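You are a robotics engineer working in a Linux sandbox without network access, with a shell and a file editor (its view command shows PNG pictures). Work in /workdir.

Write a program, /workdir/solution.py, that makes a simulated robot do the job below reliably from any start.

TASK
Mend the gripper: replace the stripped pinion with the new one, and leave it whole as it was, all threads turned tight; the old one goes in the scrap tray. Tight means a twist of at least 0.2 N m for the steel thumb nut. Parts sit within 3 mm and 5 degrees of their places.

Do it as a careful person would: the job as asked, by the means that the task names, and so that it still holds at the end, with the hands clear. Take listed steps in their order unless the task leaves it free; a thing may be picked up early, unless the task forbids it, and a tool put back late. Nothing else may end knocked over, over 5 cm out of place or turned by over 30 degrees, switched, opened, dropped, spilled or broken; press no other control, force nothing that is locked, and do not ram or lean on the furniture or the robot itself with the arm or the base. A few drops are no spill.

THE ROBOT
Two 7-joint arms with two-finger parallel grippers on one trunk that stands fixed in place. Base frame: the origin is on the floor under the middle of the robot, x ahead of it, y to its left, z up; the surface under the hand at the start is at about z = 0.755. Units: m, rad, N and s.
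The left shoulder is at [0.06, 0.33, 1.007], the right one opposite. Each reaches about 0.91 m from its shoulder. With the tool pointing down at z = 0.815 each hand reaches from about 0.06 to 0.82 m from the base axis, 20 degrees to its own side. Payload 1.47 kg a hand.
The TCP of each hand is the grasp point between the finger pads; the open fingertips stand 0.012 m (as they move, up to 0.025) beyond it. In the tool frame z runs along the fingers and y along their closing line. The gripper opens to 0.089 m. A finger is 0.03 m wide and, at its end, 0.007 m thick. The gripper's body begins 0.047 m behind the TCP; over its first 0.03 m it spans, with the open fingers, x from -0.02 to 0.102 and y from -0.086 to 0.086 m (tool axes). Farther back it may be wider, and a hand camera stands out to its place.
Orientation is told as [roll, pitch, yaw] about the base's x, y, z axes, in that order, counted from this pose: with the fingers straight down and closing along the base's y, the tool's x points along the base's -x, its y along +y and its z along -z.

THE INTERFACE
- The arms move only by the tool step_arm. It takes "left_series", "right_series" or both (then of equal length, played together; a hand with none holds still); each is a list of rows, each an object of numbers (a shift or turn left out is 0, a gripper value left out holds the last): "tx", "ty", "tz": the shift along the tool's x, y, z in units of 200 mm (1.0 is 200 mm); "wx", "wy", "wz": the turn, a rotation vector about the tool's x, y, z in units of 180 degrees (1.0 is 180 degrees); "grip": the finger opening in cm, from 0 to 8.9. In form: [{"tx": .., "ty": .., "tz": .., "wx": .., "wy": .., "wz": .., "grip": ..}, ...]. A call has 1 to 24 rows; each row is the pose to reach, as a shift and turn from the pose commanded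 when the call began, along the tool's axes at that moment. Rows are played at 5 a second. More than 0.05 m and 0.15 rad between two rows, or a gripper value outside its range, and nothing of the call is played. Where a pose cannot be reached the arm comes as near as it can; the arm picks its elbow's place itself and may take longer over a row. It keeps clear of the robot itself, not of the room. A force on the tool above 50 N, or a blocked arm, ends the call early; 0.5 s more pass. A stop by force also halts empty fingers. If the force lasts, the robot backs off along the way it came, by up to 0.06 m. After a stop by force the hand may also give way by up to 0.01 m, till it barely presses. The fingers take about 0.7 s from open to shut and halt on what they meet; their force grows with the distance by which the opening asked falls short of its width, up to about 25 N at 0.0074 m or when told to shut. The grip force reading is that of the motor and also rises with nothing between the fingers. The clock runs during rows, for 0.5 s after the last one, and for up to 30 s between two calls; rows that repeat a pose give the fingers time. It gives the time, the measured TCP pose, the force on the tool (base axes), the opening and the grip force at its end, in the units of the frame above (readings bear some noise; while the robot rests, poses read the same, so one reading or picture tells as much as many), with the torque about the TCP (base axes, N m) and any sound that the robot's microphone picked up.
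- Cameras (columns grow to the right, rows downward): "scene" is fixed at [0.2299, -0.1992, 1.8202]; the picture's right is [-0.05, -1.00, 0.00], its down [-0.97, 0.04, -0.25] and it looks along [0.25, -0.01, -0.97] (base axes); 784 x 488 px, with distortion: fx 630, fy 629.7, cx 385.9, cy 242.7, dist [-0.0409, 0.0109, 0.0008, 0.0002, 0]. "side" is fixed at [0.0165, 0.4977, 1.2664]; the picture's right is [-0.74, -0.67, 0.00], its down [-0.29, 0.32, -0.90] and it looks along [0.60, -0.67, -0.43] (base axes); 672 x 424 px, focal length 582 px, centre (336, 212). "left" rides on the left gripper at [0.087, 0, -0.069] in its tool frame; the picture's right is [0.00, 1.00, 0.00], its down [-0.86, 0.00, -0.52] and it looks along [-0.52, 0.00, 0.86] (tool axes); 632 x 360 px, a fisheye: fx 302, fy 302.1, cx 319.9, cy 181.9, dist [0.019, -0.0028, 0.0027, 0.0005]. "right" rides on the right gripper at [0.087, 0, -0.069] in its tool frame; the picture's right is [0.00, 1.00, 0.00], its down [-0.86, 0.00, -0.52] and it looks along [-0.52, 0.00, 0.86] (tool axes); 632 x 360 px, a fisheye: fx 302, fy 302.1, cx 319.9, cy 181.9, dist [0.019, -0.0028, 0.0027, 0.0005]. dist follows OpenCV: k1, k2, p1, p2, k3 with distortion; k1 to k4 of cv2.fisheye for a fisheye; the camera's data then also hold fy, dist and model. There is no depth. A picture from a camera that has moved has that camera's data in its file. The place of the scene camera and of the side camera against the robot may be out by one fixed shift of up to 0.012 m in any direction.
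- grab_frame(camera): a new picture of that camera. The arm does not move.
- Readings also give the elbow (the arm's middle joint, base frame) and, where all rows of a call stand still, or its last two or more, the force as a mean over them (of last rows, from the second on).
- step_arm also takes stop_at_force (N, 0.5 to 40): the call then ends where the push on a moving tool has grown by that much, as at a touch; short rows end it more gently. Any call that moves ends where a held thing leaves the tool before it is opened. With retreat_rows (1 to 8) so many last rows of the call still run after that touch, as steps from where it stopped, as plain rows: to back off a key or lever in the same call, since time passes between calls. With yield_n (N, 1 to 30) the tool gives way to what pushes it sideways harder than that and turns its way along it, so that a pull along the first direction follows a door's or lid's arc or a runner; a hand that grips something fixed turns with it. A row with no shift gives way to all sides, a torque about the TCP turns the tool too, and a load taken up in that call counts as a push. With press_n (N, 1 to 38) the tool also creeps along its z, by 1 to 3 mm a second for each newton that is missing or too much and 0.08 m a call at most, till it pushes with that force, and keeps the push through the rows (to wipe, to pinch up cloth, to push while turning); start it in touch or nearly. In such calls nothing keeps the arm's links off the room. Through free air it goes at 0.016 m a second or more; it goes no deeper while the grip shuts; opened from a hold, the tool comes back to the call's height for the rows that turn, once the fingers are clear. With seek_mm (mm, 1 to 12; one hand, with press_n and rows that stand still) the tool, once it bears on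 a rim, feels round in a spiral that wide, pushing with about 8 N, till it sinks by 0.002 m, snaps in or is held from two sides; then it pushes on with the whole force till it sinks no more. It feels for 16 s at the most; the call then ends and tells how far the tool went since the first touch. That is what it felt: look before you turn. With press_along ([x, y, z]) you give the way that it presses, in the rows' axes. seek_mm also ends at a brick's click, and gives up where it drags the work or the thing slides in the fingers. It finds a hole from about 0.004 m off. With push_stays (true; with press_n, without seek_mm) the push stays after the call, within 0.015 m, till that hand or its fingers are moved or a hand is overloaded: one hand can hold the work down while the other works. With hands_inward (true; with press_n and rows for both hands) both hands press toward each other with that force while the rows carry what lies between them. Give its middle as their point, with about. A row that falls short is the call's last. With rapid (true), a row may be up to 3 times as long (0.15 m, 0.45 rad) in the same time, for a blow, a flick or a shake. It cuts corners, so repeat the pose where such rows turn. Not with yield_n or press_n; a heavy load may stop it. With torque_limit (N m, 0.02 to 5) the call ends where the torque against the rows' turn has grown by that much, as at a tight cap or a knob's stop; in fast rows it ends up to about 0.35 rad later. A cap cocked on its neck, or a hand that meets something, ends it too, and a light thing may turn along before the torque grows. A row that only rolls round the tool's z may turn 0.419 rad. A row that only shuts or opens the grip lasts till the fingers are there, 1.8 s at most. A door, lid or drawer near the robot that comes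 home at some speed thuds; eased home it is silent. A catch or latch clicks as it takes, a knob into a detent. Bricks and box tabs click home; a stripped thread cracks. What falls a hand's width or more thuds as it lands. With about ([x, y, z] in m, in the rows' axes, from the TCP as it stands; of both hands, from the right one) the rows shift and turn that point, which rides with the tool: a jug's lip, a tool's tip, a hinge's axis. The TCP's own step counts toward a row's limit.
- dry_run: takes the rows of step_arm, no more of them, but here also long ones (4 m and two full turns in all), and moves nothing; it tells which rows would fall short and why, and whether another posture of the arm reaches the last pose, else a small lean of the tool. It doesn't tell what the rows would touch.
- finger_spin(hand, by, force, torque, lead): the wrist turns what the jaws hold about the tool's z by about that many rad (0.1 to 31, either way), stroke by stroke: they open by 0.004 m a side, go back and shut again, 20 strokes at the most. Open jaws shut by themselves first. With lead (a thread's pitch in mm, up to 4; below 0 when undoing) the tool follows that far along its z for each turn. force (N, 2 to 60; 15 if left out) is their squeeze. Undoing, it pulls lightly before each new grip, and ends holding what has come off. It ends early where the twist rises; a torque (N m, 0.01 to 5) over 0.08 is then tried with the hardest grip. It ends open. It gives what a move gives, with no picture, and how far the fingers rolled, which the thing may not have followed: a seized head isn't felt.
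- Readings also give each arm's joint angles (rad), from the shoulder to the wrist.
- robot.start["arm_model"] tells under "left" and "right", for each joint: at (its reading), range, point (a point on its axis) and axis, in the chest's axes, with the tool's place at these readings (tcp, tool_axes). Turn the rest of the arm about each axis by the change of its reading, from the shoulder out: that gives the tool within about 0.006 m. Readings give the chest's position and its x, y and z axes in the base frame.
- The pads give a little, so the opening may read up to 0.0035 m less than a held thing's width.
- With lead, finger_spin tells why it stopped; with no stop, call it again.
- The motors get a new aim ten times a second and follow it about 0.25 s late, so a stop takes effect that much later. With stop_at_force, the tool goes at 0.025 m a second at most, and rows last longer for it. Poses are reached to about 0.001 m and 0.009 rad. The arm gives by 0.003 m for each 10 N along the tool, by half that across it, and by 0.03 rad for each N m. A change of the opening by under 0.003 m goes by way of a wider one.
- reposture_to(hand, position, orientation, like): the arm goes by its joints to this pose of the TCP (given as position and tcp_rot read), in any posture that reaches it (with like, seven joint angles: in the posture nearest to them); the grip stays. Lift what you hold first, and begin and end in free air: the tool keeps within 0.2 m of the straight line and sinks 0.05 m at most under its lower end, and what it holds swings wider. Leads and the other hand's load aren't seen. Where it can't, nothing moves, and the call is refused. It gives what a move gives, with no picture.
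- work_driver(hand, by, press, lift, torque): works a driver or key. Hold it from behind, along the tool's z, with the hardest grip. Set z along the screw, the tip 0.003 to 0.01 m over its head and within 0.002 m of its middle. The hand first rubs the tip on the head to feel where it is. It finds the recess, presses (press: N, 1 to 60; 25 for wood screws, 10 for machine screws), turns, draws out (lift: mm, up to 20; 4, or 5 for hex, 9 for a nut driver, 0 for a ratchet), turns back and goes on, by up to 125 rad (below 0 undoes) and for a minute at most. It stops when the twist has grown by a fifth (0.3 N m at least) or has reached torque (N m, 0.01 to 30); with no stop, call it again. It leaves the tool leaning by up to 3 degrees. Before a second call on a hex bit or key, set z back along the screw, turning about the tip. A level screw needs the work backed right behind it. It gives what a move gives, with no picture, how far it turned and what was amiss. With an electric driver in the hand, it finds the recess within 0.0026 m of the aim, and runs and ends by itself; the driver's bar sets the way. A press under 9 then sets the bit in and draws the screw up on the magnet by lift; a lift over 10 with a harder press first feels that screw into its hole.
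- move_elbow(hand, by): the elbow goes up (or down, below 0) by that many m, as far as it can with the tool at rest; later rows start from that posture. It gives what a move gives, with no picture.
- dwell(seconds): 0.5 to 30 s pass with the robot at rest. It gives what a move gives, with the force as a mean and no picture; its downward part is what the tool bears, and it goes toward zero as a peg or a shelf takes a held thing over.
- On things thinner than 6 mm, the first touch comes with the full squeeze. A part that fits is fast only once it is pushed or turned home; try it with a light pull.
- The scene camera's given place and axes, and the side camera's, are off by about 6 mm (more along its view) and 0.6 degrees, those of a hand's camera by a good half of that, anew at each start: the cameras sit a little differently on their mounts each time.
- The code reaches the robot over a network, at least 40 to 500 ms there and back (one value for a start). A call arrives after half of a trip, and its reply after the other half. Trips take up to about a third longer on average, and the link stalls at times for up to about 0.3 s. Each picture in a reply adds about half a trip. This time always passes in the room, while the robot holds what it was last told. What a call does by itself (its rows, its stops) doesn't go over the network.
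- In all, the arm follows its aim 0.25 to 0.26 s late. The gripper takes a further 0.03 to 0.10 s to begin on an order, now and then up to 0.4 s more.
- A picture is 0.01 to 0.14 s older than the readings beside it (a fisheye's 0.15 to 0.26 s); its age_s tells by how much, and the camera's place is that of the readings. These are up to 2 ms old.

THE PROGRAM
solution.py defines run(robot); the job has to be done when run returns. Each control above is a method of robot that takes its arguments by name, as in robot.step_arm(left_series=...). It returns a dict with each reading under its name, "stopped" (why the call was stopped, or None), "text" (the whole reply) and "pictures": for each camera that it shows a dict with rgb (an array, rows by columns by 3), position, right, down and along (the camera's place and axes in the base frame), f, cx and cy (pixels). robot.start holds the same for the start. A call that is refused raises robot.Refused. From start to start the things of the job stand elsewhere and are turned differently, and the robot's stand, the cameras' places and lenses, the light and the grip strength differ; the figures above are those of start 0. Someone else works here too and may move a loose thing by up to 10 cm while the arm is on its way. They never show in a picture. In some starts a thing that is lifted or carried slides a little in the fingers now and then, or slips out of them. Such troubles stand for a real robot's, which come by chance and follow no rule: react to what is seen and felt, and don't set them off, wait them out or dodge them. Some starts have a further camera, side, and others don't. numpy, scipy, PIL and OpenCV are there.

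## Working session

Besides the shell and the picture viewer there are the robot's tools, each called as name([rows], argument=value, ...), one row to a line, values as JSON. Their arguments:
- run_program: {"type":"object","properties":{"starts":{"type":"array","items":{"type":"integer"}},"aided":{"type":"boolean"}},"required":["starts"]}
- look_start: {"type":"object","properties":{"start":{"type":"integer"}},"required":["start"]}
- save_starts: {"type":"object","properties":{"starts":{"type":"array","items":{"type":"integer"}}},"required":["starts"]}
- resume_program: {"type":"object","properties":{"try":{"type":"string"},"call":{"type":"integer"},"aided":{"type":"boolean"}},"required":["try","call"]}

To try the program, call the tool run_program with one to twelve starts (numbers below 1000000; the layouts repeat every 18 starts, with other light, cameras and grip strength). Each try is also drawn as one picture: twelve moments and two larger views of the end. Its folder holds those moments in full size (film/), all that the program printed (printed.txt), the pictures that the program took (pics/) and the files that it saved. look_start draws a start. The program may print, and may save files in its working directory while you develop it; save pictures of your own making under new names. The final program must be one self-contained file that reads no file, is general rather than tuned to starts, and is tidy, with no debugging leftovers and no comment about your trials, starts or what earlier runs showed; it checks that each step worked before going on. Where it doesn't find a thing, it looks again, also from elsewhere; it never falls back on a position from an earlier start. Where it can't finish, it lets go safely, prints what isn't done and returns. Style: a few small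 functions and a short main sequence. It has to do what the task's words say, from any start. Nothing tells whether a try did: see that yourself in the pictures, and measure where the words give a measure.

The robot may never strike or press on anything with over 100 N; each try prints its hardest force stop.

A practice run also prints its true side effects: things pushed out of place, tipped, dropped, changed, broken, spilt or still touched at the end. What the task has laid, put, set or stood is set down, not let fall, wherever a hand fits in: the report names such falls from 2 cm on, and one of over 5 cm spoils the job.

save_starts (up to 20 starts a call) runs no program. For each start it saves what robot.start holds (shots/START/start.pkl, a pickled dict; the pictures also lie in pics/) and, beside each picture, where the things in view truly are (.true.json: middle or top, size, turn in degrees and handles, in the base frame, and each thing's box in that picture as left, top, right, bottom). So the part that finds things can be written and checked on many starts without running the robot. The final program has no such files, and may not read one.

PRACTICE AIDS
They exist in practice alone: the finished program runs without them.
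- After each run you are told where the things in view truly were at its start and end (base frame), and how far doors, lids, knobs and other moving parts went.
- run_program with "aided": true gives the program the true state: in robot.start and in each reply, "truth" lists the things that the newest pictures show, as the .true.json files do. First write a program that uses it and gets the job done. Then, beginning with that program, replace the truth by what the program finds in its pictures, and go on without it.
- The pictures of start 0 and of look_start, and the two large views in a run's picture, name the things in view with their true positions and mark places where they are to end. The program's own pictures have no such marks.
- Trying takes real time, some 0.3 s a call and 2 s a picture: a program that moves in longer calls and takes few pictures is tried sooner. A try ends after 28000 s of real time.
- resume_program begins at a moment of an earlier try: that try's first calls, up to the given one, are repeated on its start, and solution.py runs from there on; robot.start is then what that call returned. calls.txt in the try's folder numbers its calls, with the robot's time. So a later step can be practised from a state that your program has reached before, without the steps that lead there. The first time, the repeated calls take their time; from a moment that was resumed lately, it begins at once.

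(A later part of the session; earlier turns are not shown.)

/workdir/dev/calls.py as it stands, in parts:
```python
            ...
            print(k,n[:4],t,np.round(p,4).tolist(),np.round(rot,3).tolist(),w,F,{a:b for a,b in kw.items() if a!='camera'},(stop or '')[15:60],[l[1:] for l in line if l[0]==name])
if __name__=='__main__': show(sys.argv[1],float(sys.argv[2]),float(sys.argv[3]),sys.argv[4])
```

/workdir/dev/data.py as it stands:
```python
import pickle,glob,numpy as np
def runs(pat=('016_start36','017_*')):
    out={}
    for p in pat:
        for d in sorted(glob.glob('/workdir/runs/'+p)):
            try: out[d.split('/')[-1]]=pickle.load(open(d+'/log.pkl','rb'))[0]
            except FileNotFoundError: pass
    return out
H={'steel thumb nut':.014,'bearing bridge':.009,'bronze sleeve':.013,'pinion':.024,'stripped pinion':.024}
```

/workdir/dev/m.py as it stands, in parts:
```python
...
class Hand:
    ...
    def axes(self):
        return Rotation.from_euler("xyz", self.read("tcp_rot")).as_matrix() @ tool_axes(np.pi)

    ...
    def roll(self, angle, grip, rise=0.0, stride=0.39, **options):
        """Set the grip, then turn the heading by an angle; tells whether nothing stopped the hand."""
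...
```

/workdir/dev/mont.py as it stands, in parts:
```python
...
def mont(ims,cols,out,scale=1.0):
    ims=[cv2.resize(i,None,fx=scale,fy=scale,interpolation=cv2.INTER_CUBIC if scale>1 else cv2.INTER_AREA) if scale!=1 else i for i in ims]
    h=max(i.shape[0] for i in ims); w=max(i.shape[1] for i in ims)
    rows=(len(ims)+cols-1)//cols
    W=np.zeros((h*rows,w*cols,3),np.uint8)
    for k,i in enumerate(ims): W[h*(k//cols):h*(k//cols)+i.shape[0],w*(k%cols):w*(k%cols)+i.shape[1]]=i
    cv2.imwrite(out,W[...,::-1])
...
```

View /workdir/view/b.png

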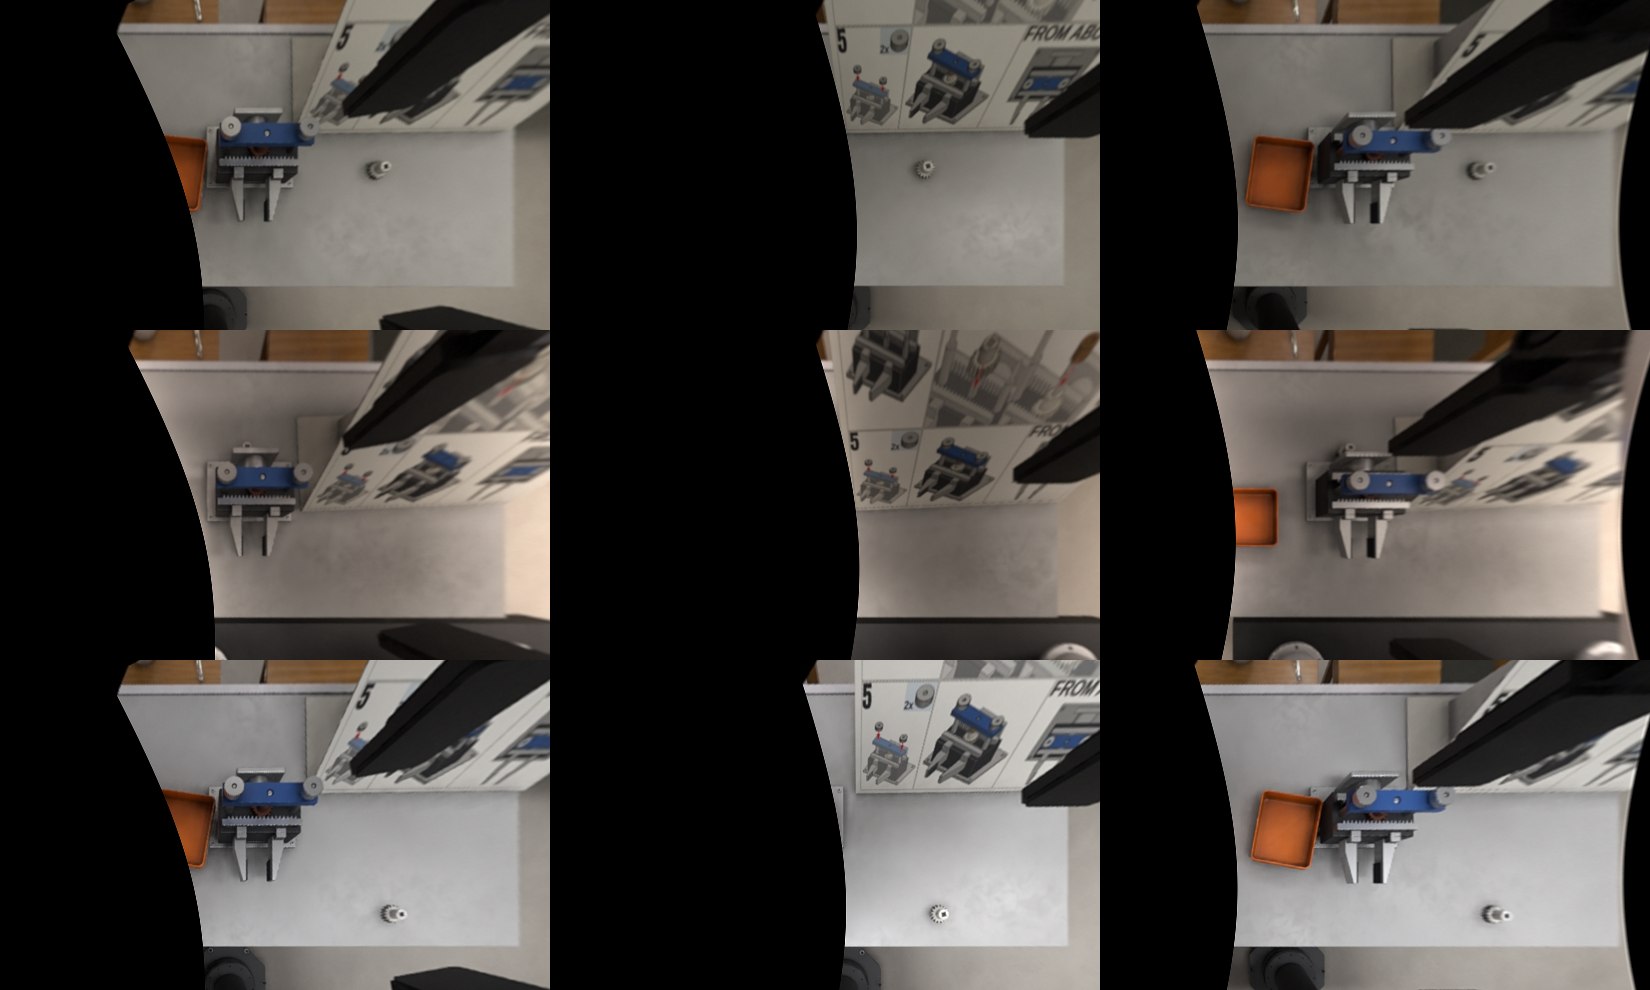

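View /workdir/view/a.png

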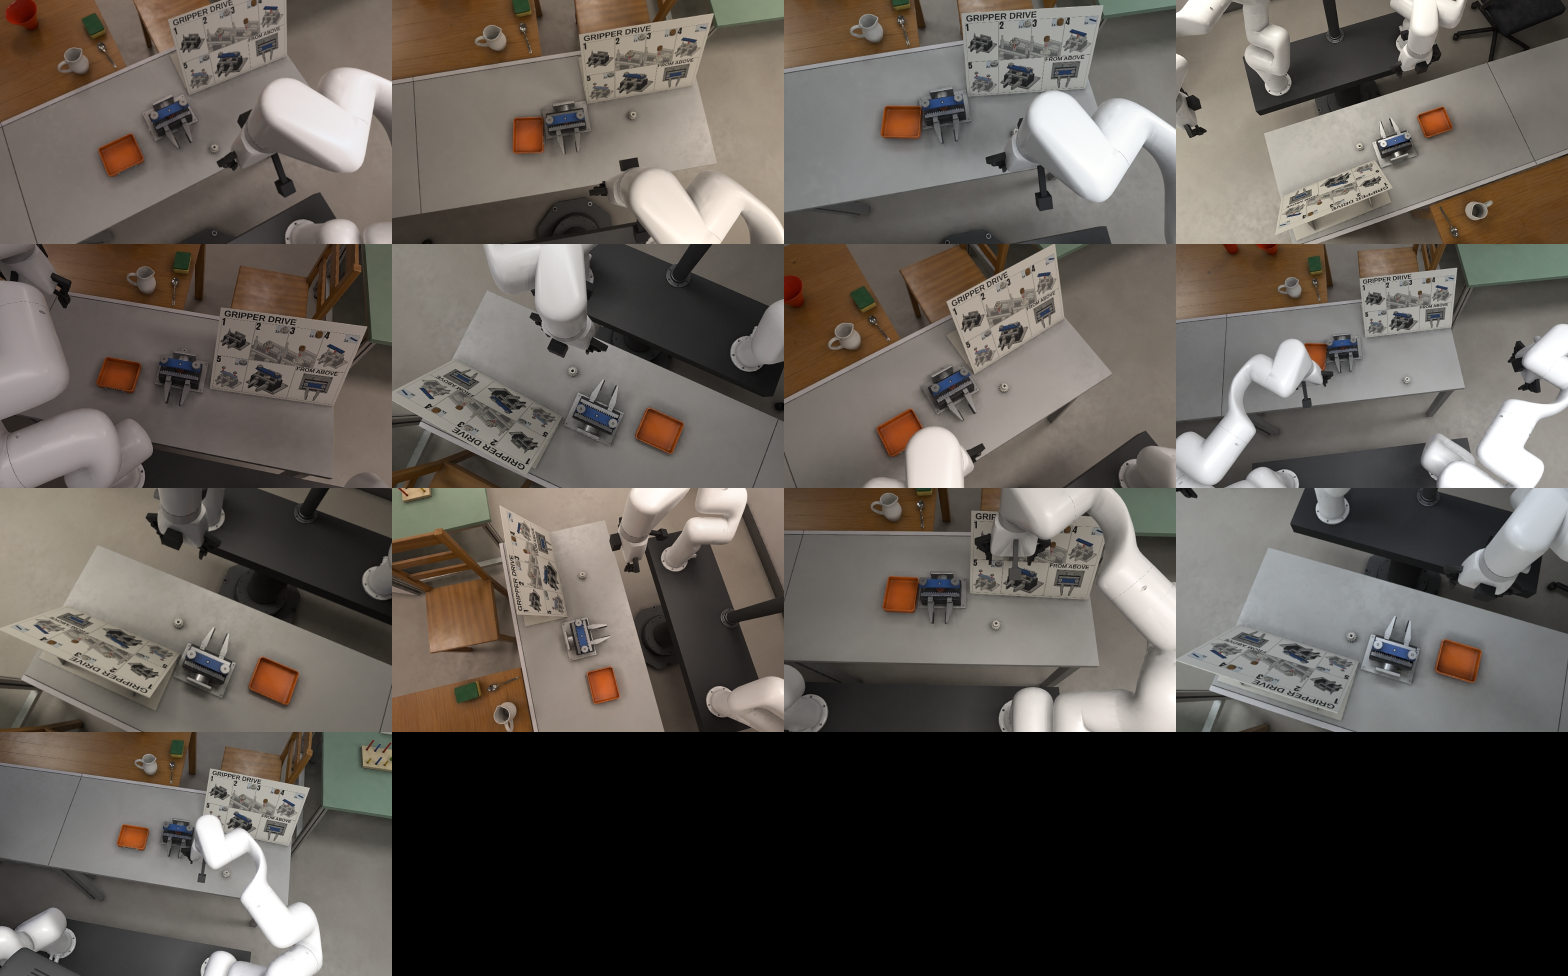

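```bash
cd /workdir
cat > dev/v.py <<'EOF'
import cv2
import numpy as np
from scipy import ndimage, optimize
from scipy.spatial.transform import Rotation


class View:
    """A picture and its camera; `mount` corrects the camera's given place and axes."""

    def __init__(self, picture, mount=np.zeros(6)):
        given = np.column_stack([picture[axis] for axis in ("right", "down", "along")])
        self.picture = picture
        self.position = picture["position"] + given @ mount[:3]
        self.axes = given @ Rotation.from_rotvec(mount[3:]).as_matrix()

    def project(self, points):
        lens = self.picture
        x, y, z = np.moveaxis((points - self.position) @ self.axes, -1, 0)
        k = lens.get("dist", np.zeros(5))
        if lens.get("model") == "fisheye":
            angle = np.arctan2(np.hypot(x, y), z)
            spot = (x + 1j * y) / (np.hypot(x, y) + 1e-12) * angle * np.polyval([*k[3::-1], 1], angle ** 2)
        else:
            spot = (x + 1j * y) / np.maximum(z, 1e-3)
            spot = spot * np.polyval([k[1], k[0], 1], np.abs(spot) ** 2)
        return np.stack([lens["cx"] + lens["f"] * spot.real, lens["cy"] + lens.get("fy", lens["f"]) * spot.imag], -1)

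    def plan(self, middle, cells, step):
        """The level plane through `middle` as seen from above: rows along x, columns along y, black where unseen."""
        x, y = np.mgrid[-cells:cells + 1, -cells:cells + 1] * step
        spots = self.project(middle + np.dstack([x, y, 0 * x])).astype(np.float32)
        return cv2.remap(self.picture["rgb"].astype(np.float32), spots, None, cv2.INTER_CUBIC).clip(0)


def slopes(plan, blur):
    """The slope of the log brightness per cell, as complex numbers."""
    level = ndimage.gaussian_filter(np.log(plan.mean(-1) + 15), blur)
    along_x, along_y = np.gradient(level)
    return along_x + 1j * along_y


def edge_field(plan, step):
    """Slopes scaled by those around them, so that faint and strong edges count alike."""
    slope = slopes(plan, 0.0004 / step) / (1000 * step)
    return slope / np.sqrt(ndimage.gaussian_filter(np.abs(slope) ** 2, 0.001 / step) + EPS ** 2)
EPS = 0.03


def circle(radius, middle=0.0):
    normals = np.exp(2j * np.pi * np.arange(48) / 48)
    return middle + radius * normals, normals


def polygon(corners, count):
    ends = np.roll(corners, -1)
    along = (np.arange(count) + 0.5) / count
    return (corners[:, None] + np.outer(ends - corners, along)).ravel(), np.repeat(-1j * np.exp(1j * np.angle(ends - corners)), count)


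def rectangle(length, width):
    return polygon(np.array([length + 1j * width, -length + 1j * width, -length - 1j * width, length - 1j * width]) / 2, 16)


def teeth(root=0.0140 + 0.0018j, tip=0.0178 + 0.0007j):
    tooth = np.array([np.conj(root), np.conj(tip), tip, root])
    return polygon(np.outer(np.exp(2j * np.pi * np.arange(16) / 16), tooth).ravel(), 3)


def agreement(field, outline, hole, yaw, step):
    """For each cell, how well the edges around it follow an outline; a hole has to be darker than its rim."""
    points, normals = (np.exp(1j * yaw) * values for values in outline)
    if not hole:
        field, normals = field ** 2, normals ** 2
    size = int(np.abs(points).max() / step) + 2
    kernel = np.zeros((2 * size + 1, 2 * size + 1), complex)
    rows, columns = points.real / step + size, points.imag / step + size
    for row, column in ((rows.astype(int) + i, columns.astype(int) + j) for i in (0, 1) for j in (0, 1)):
        np.add.at(kernel, (row, column), normals * (1 - abs(rows - row)) * (1 - abs(columns - column)) / len(points))
    return sum(cv2.filter2D(part(field).astype(np.float32), -1, part(kernel).astype(np.float32), borderType=cv2.BORDER_CONSTANT)
               for part in (np.real, np.imag))
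EOF
cat > dev/ev1.py <<'EOF'
# learn radii from radial gradient profiles; camera calibration with truth
import sys; sys.path.insert(0,'/workdir/dev')
from data import *; from v import *
def fine(view,shape,place,yaw=0.0,turn=False,half=0.008,step=0.0005,R=0.07):
    ext=max(np.abs(o[0]).max() for z,o,h in shape)
    cells=int((half+ext)/step)+6
    F={z:edge_field(view.plan(place+[0,0,z],cells,step),step) for z in {s[0] for s in shape}}
    S=sum(agreement(F[z],o,h,yaw,step) for z,o,h in shape)/len(shape)
    n=int(half/step); W=S[cells-n:cells+n+1,cells-n:cells+n+1]
    i,j=np.unravel_index(W.argmax(),W.shape); x0=np.array([(i-n)*step,(j-n)*step,yaw])
    def sc(x,each=False):
        t=[]
        for z,(p,nn),h in shape:
            q=(x[0]+1j*x[1]+p*np.exp(1j*x[2]))/step
            f=ndimage.map_coordinates(F[z],[q.real+cells,q.imag+cells],order=1)*np.conj(nn*np.exp(1j*x[2]))
            t.append((f if h else f*f).real.mean())
        return t if each else np.mean(t)
    scale=np.array([0.001,0.001,0.03*turn])
    r=optimize.minimize(lambda d:-sc(x0+d*scale),np.zeros(3),method='Nelder-Mead',options=dict(initial_simplex=np.r_[np.zeros((1,3)),0.5*np.eye(3)],xatol=0.02,fatol=1e-4))
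    x=x0+r.x*scale
    return place+[x[0],x[1],0],x[2],sc(x,True)
if __name__=='__main__':
    R=runs()
    for name,tag in [('steel thumb nut','near'),('steel thumb nut','seat'),('bronze sleeve','near'),('bronze sleeve','held'),('pinion','near'),('bearing bridge','near')]:
        prof=[]
        for r,L in R.items():
            for l in L:
                if l['tag']==tag and l.get('part')==name and 'true' in l and l['true']['tilt']<3:
                    p=np.array(l['true']['centre'])+[0,0,H[name]/2]; v=View(l)
                    sh={'steel thumb nut':[(0,circle(.0033),1),(0,circle(.013),0)],'bronze sleeve':[(0,circle(.0048),1),(0,circle(.0083),0)],'pinion':[(0,rectangle(.009,.009),1)],'bearing bridge':[(0,circle(.0045),1)]}[name]
                    yaw=np.radians(l['true']['yaw'])
                    q,_,s=fine(v,sh,p,yaw)
                    step=0.0002
                    if name=='pinion':
                        M=cv2.getRotationMatrix2D((120,120),-l['true']['yaw'],1)
                        prof.append([cv2.warpAffine(v.plan(q-[0,0,dz],120,step),M,(241,241)) for dz in (0,0.011,0.012,0.013,0.014,0.015)]); continue
                    F=edge_field(v.plan(q,100,step),step)
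                    row=[]
                    for rad in np.arange(0.002,0.016,0.0001):
                        pp,nn=circle(rad); f=ndimage.map_coordinates(F,[pp.real/step+100,pp.imag/step+100],order=1)*np.conj(nn); row.append((f*f).real.mean())
                    prof.append(row)
        if name=='pinion':
            from mont import mont
            m=np.mean(prof,0); m=(m-m.min())/(m.max()-m.min())*255; mont(list(m.astype(np.uint8)),3,'view/a.png',2); continue
        m=np.mean(prof,0); print(name,tag,len(prof),[(round(2+0.1*i,1),round(m[i],2)) for i in range(1,len(m)-1) if m[i]>m[i-1] and m[i]>m[i+1] and m[i]>0.2])
EOF
time python3 dev/ev1.py
```

```text
steel thumb nut near 24 [(3.2, np.float64(2.01)), (12.9, np.float64(1.44))]
steel thumb nut seat 26 [(3.4, np.float64(1.96)), (12.8, np.float64(1.35))]
bronze sleeve near 13 [(4.4, np.float64(1.84)), (8.3, np.float64(1.53))]
bronze sleeve held 37 [(4.4, np.float64(1.95)), (8.4, np.float64(1.53))]
bearing bridge near 14 [(4.6, np.float64(1.74)), (14.7, np.float64(0.26))]
real	0m4.720s
user	0m4.014s
sys	0m0.794s
```

View /workdir/view/a.png

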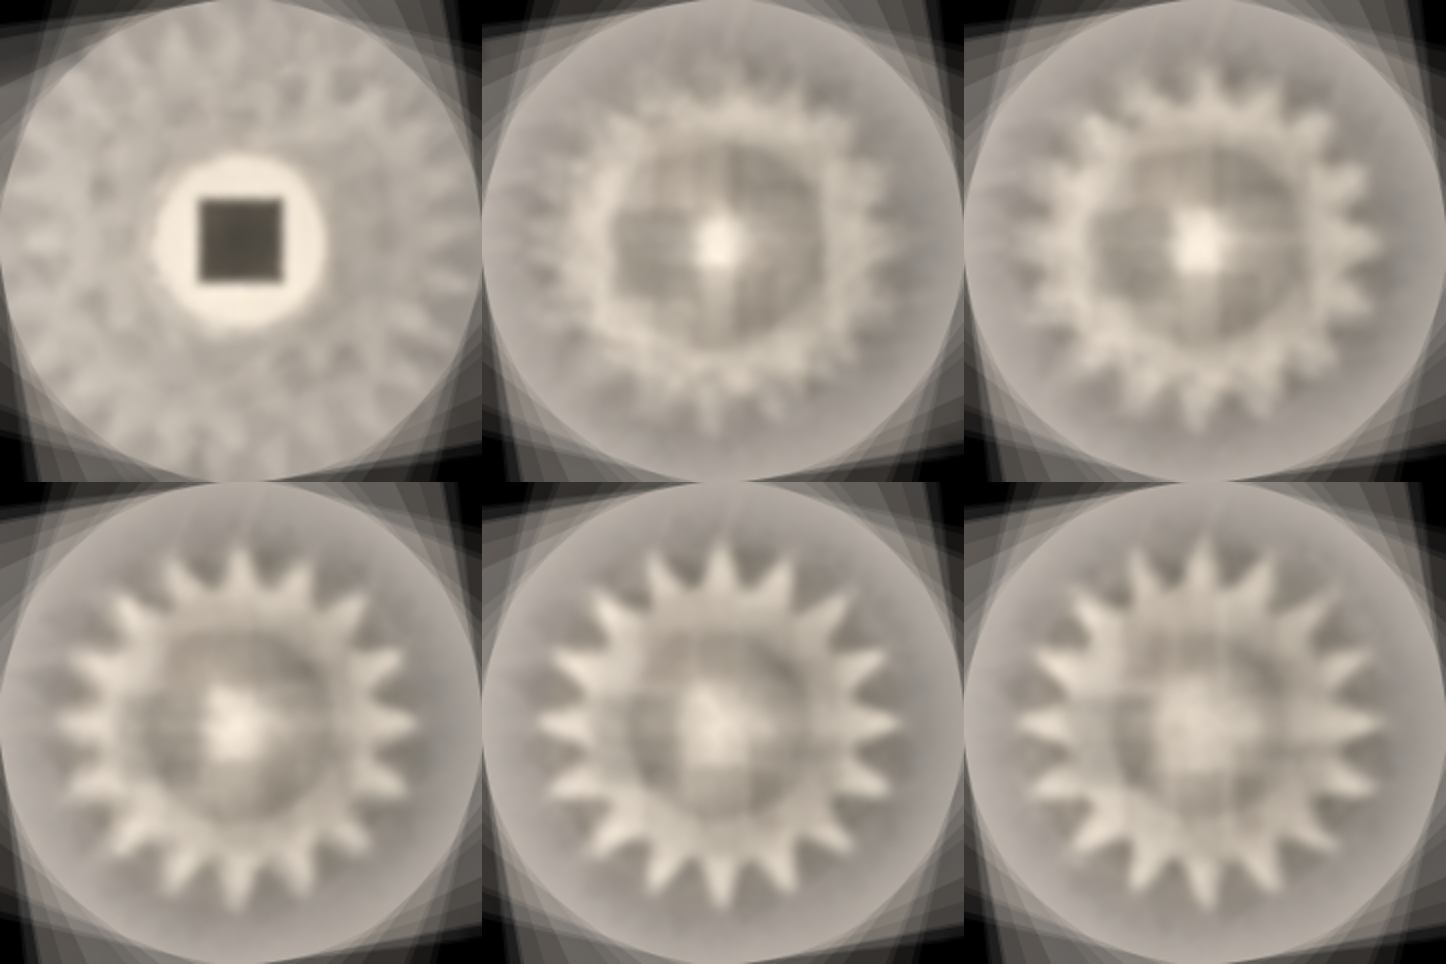

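```bash
cd /workdir && ls dev && cat dev/m.py
```

```text
base.py
c1.py
c2.py
calls.py
cam.py
data.py
e1.py
e2.py
e3.py
e4.py
e5.py
e6.py
e7.py
e8.py
ev1.py
events.py
hand.py
job0.py
m.py
mont.py
t1.py
t2.py
t3.py
tr.py
v.py
import cv2
import numpy as np
from scipy.spatial.transform import Rotation

UP = np.array([0.0, 0.0, 1.0])
WRIST_RANGE = np.radians(158)


class Trouble(Exception):
    """A step that did not work."""


def wrap(angle):
    return (angle + np.pi) % (2 * np.pi) - np.pi


def tool_axes(heading, lean=0.0):
    """Axes of a tool that points down, with its camera towards `heading`."""
    return Rotation.from_euler("ZXY", [heading, np.pi, lean]).as_matrix()


class Hand:
    """One arm. Its poses are a place, a heading and a lean."""

    def __init__(self, robot, side):
        self.robot, self.side = robot, side
        self.sign = 1 if side == "left" else -1
        self.shoulder = np.add(robot.start["arm_model"][side]["point"][0], robot.start["chest position"])
        self.adopt(robot.start)

    def read(self, name):
        return np.array(self.reading[f"{self.side}_{name}"], float)

    @property
    def position(self):
        return self.read("position")

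    @property
    def axes(self):
        return Rotation.from_euler("xyz", self.read("tcp_rot")).as_matrix() @ tool_axes(np.pi)

    @property
    def width(self):
        return float(self.read("gripper_width"))

    def azimuth(self, place):
        return np.arctan2(place[1] - self.shoulder[1], place[0] - self.shoulder[0])

    def distance(self, place):
        return np.linalg.norm(np.asarray(place)[..., :2] - self.shoulder[:2], axis=-1)

    def adopt(self, reading):
        """Take the measured pose as the one that the next rows count from."""
        self.reading = reading
        self.aim, self.aim_axes = self.position, self.axes
        rough = self.azimuth(self.aim) + self.sign * self.read("joint angles")[6]
        self.heading = rough + wrap(np.arctan2(self.aim_axes[0, 1], -self.aim_axes[1, 1]) - rough)
        self.lean = np.arctan2(self.aim_axes[2, 0], -self.aim_axes[2, 2])

    def play(self, poses, grip=None, **options):
        """Go through the poses; tells whether nothing stopped the hand."""
        for first in range(0, len(poses), 22):
            rows = []
            for pose in poses[first:first + 22]:
                shift = self.aim_axes.T @ (pose[:3] - self.aim) / 0.2
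                turn = Rotation.from_matrix(self.aim_axes.T @ tool_axes(*pose[3:])).as_rotvec() / np.pi
                rows.append(dict(zip(("tx", "ty", "tz", "wx", "wy", "wz"), [*shift.tolist(), *turn.tolist()])))
            if grip is not None:
                rows[0]["grip"] = 100 * grip
            self.reading = self.robot.step_arm(**{f"{self.side}_series": rows}, **options)
            if "row's line" in (self.reading["stopped"] or ""):
                way = (pose[:3] - self.aim) / np.linalg.norm(pose[:3] - self.aim)
                self.aim = self.aim + way * (way @ (self.position - self.aim))
                return False
            if self.reading["stopped"] or "press_n" in options:
                self.adopt(self.reading)
                return not self.reading["stopped"]
            self.aim, self.heading, self.lean, self.aim_axes = pose[:3], pose[3], pose[4], tool_axes(*pose[3:])
        return True

    def line(self, place, heading=None, lean=0.0, stride=0.04):
        start = np.r_[self.aim, self.heading, self.lean]
        end = np.r_[place, self.heading if heading is None else heading, lean]
        count = 1 + int(max(np.linalg.norm((end - start)[:3]) / stride, np.linalg.norm((end - start)[3:]) / 0.14))
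        return [*np.linspace(start, end, count + 1)[1:], end]

    def move(self, place, heading=None, lean=0.0, grip=None):
        if not self.play(self.line(place, heading, lean), grip):
            raise Trouble(f"the {self.side} hand was stopped: {self.reading['stopped']}")
        if np.linalg.norm(self.position - place) > 0.008:
            self.adopt(self.reading)
            raise Trouble(f"the {self.side} hand fell short")

    def settle(self, place, heading=None, lean=0.0, grip=None):
        """Move, and take out the play of the joints."""
        self.move(place, heading, lean, grip)
        for _ in range(5):
            error = place - self.position
            if np.linalg.norm(error * [1, 1, 0.6]) < 0.0007:
                break
            self.move(self.aim + 0.7 * error, lean=lean)

    def feel(self, height, force=5, stride=0.004):
        """Go straight up or down to a height; tells whether something was met on the way."""
        place = self.aim + (height - self.position[2]) * UP
        return not self.play(self.line(place, lean=self.lean, stride=stride), stop_at_force=force)

    def grip(self, opening):
        self.reading = self.robot.step_arm(**{f"{self.side}_series": [{"grip": 100 * opening}]})

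    def roll(self, angle, grip, rise=0.0, stride=0.39, **options):
        """Set the grip, then turn the heading by an angle; tells whether nothing stopped the hand."""
        count = 1 + int(abs(angle) / stride)
        rows = [{"grip": 100 * grip}] + [{"wz": -angle * k / count / np.pi, "tz": -rise * k / count / 0.2} for k in range(1, count + 1)]
        self.reading = self.robot.step_arm(**{f"{self.side}_series": rows}, **options)
        if self.reading["stopped"]:
            self.adopt(self.reading)
            return False
        self.aim, self.heading = self.aim + rise * UP, self.heading + angle
        self.aim_axes = self.aim_axes @ Rotation.from_euler("z", -angle).as_matrix()
        return True

    def swing(self, place, heading):
        """Go by the joints, through free air, to a posture with the elbow up."""
        azimuth = self.azimuth(place)
        like = [-self.sign * azimuth, 0.3, 0, 1.6, 0, 1.3, self.sign * (heading - azimuth)]
        self.adopt(self.robot.reposture_to(hand=self.side, position=[float(v) for v in place],
                                           orientation=[0, 0, float(wrap(heading - np.pi))], like=[float(v) for v in like]))
```

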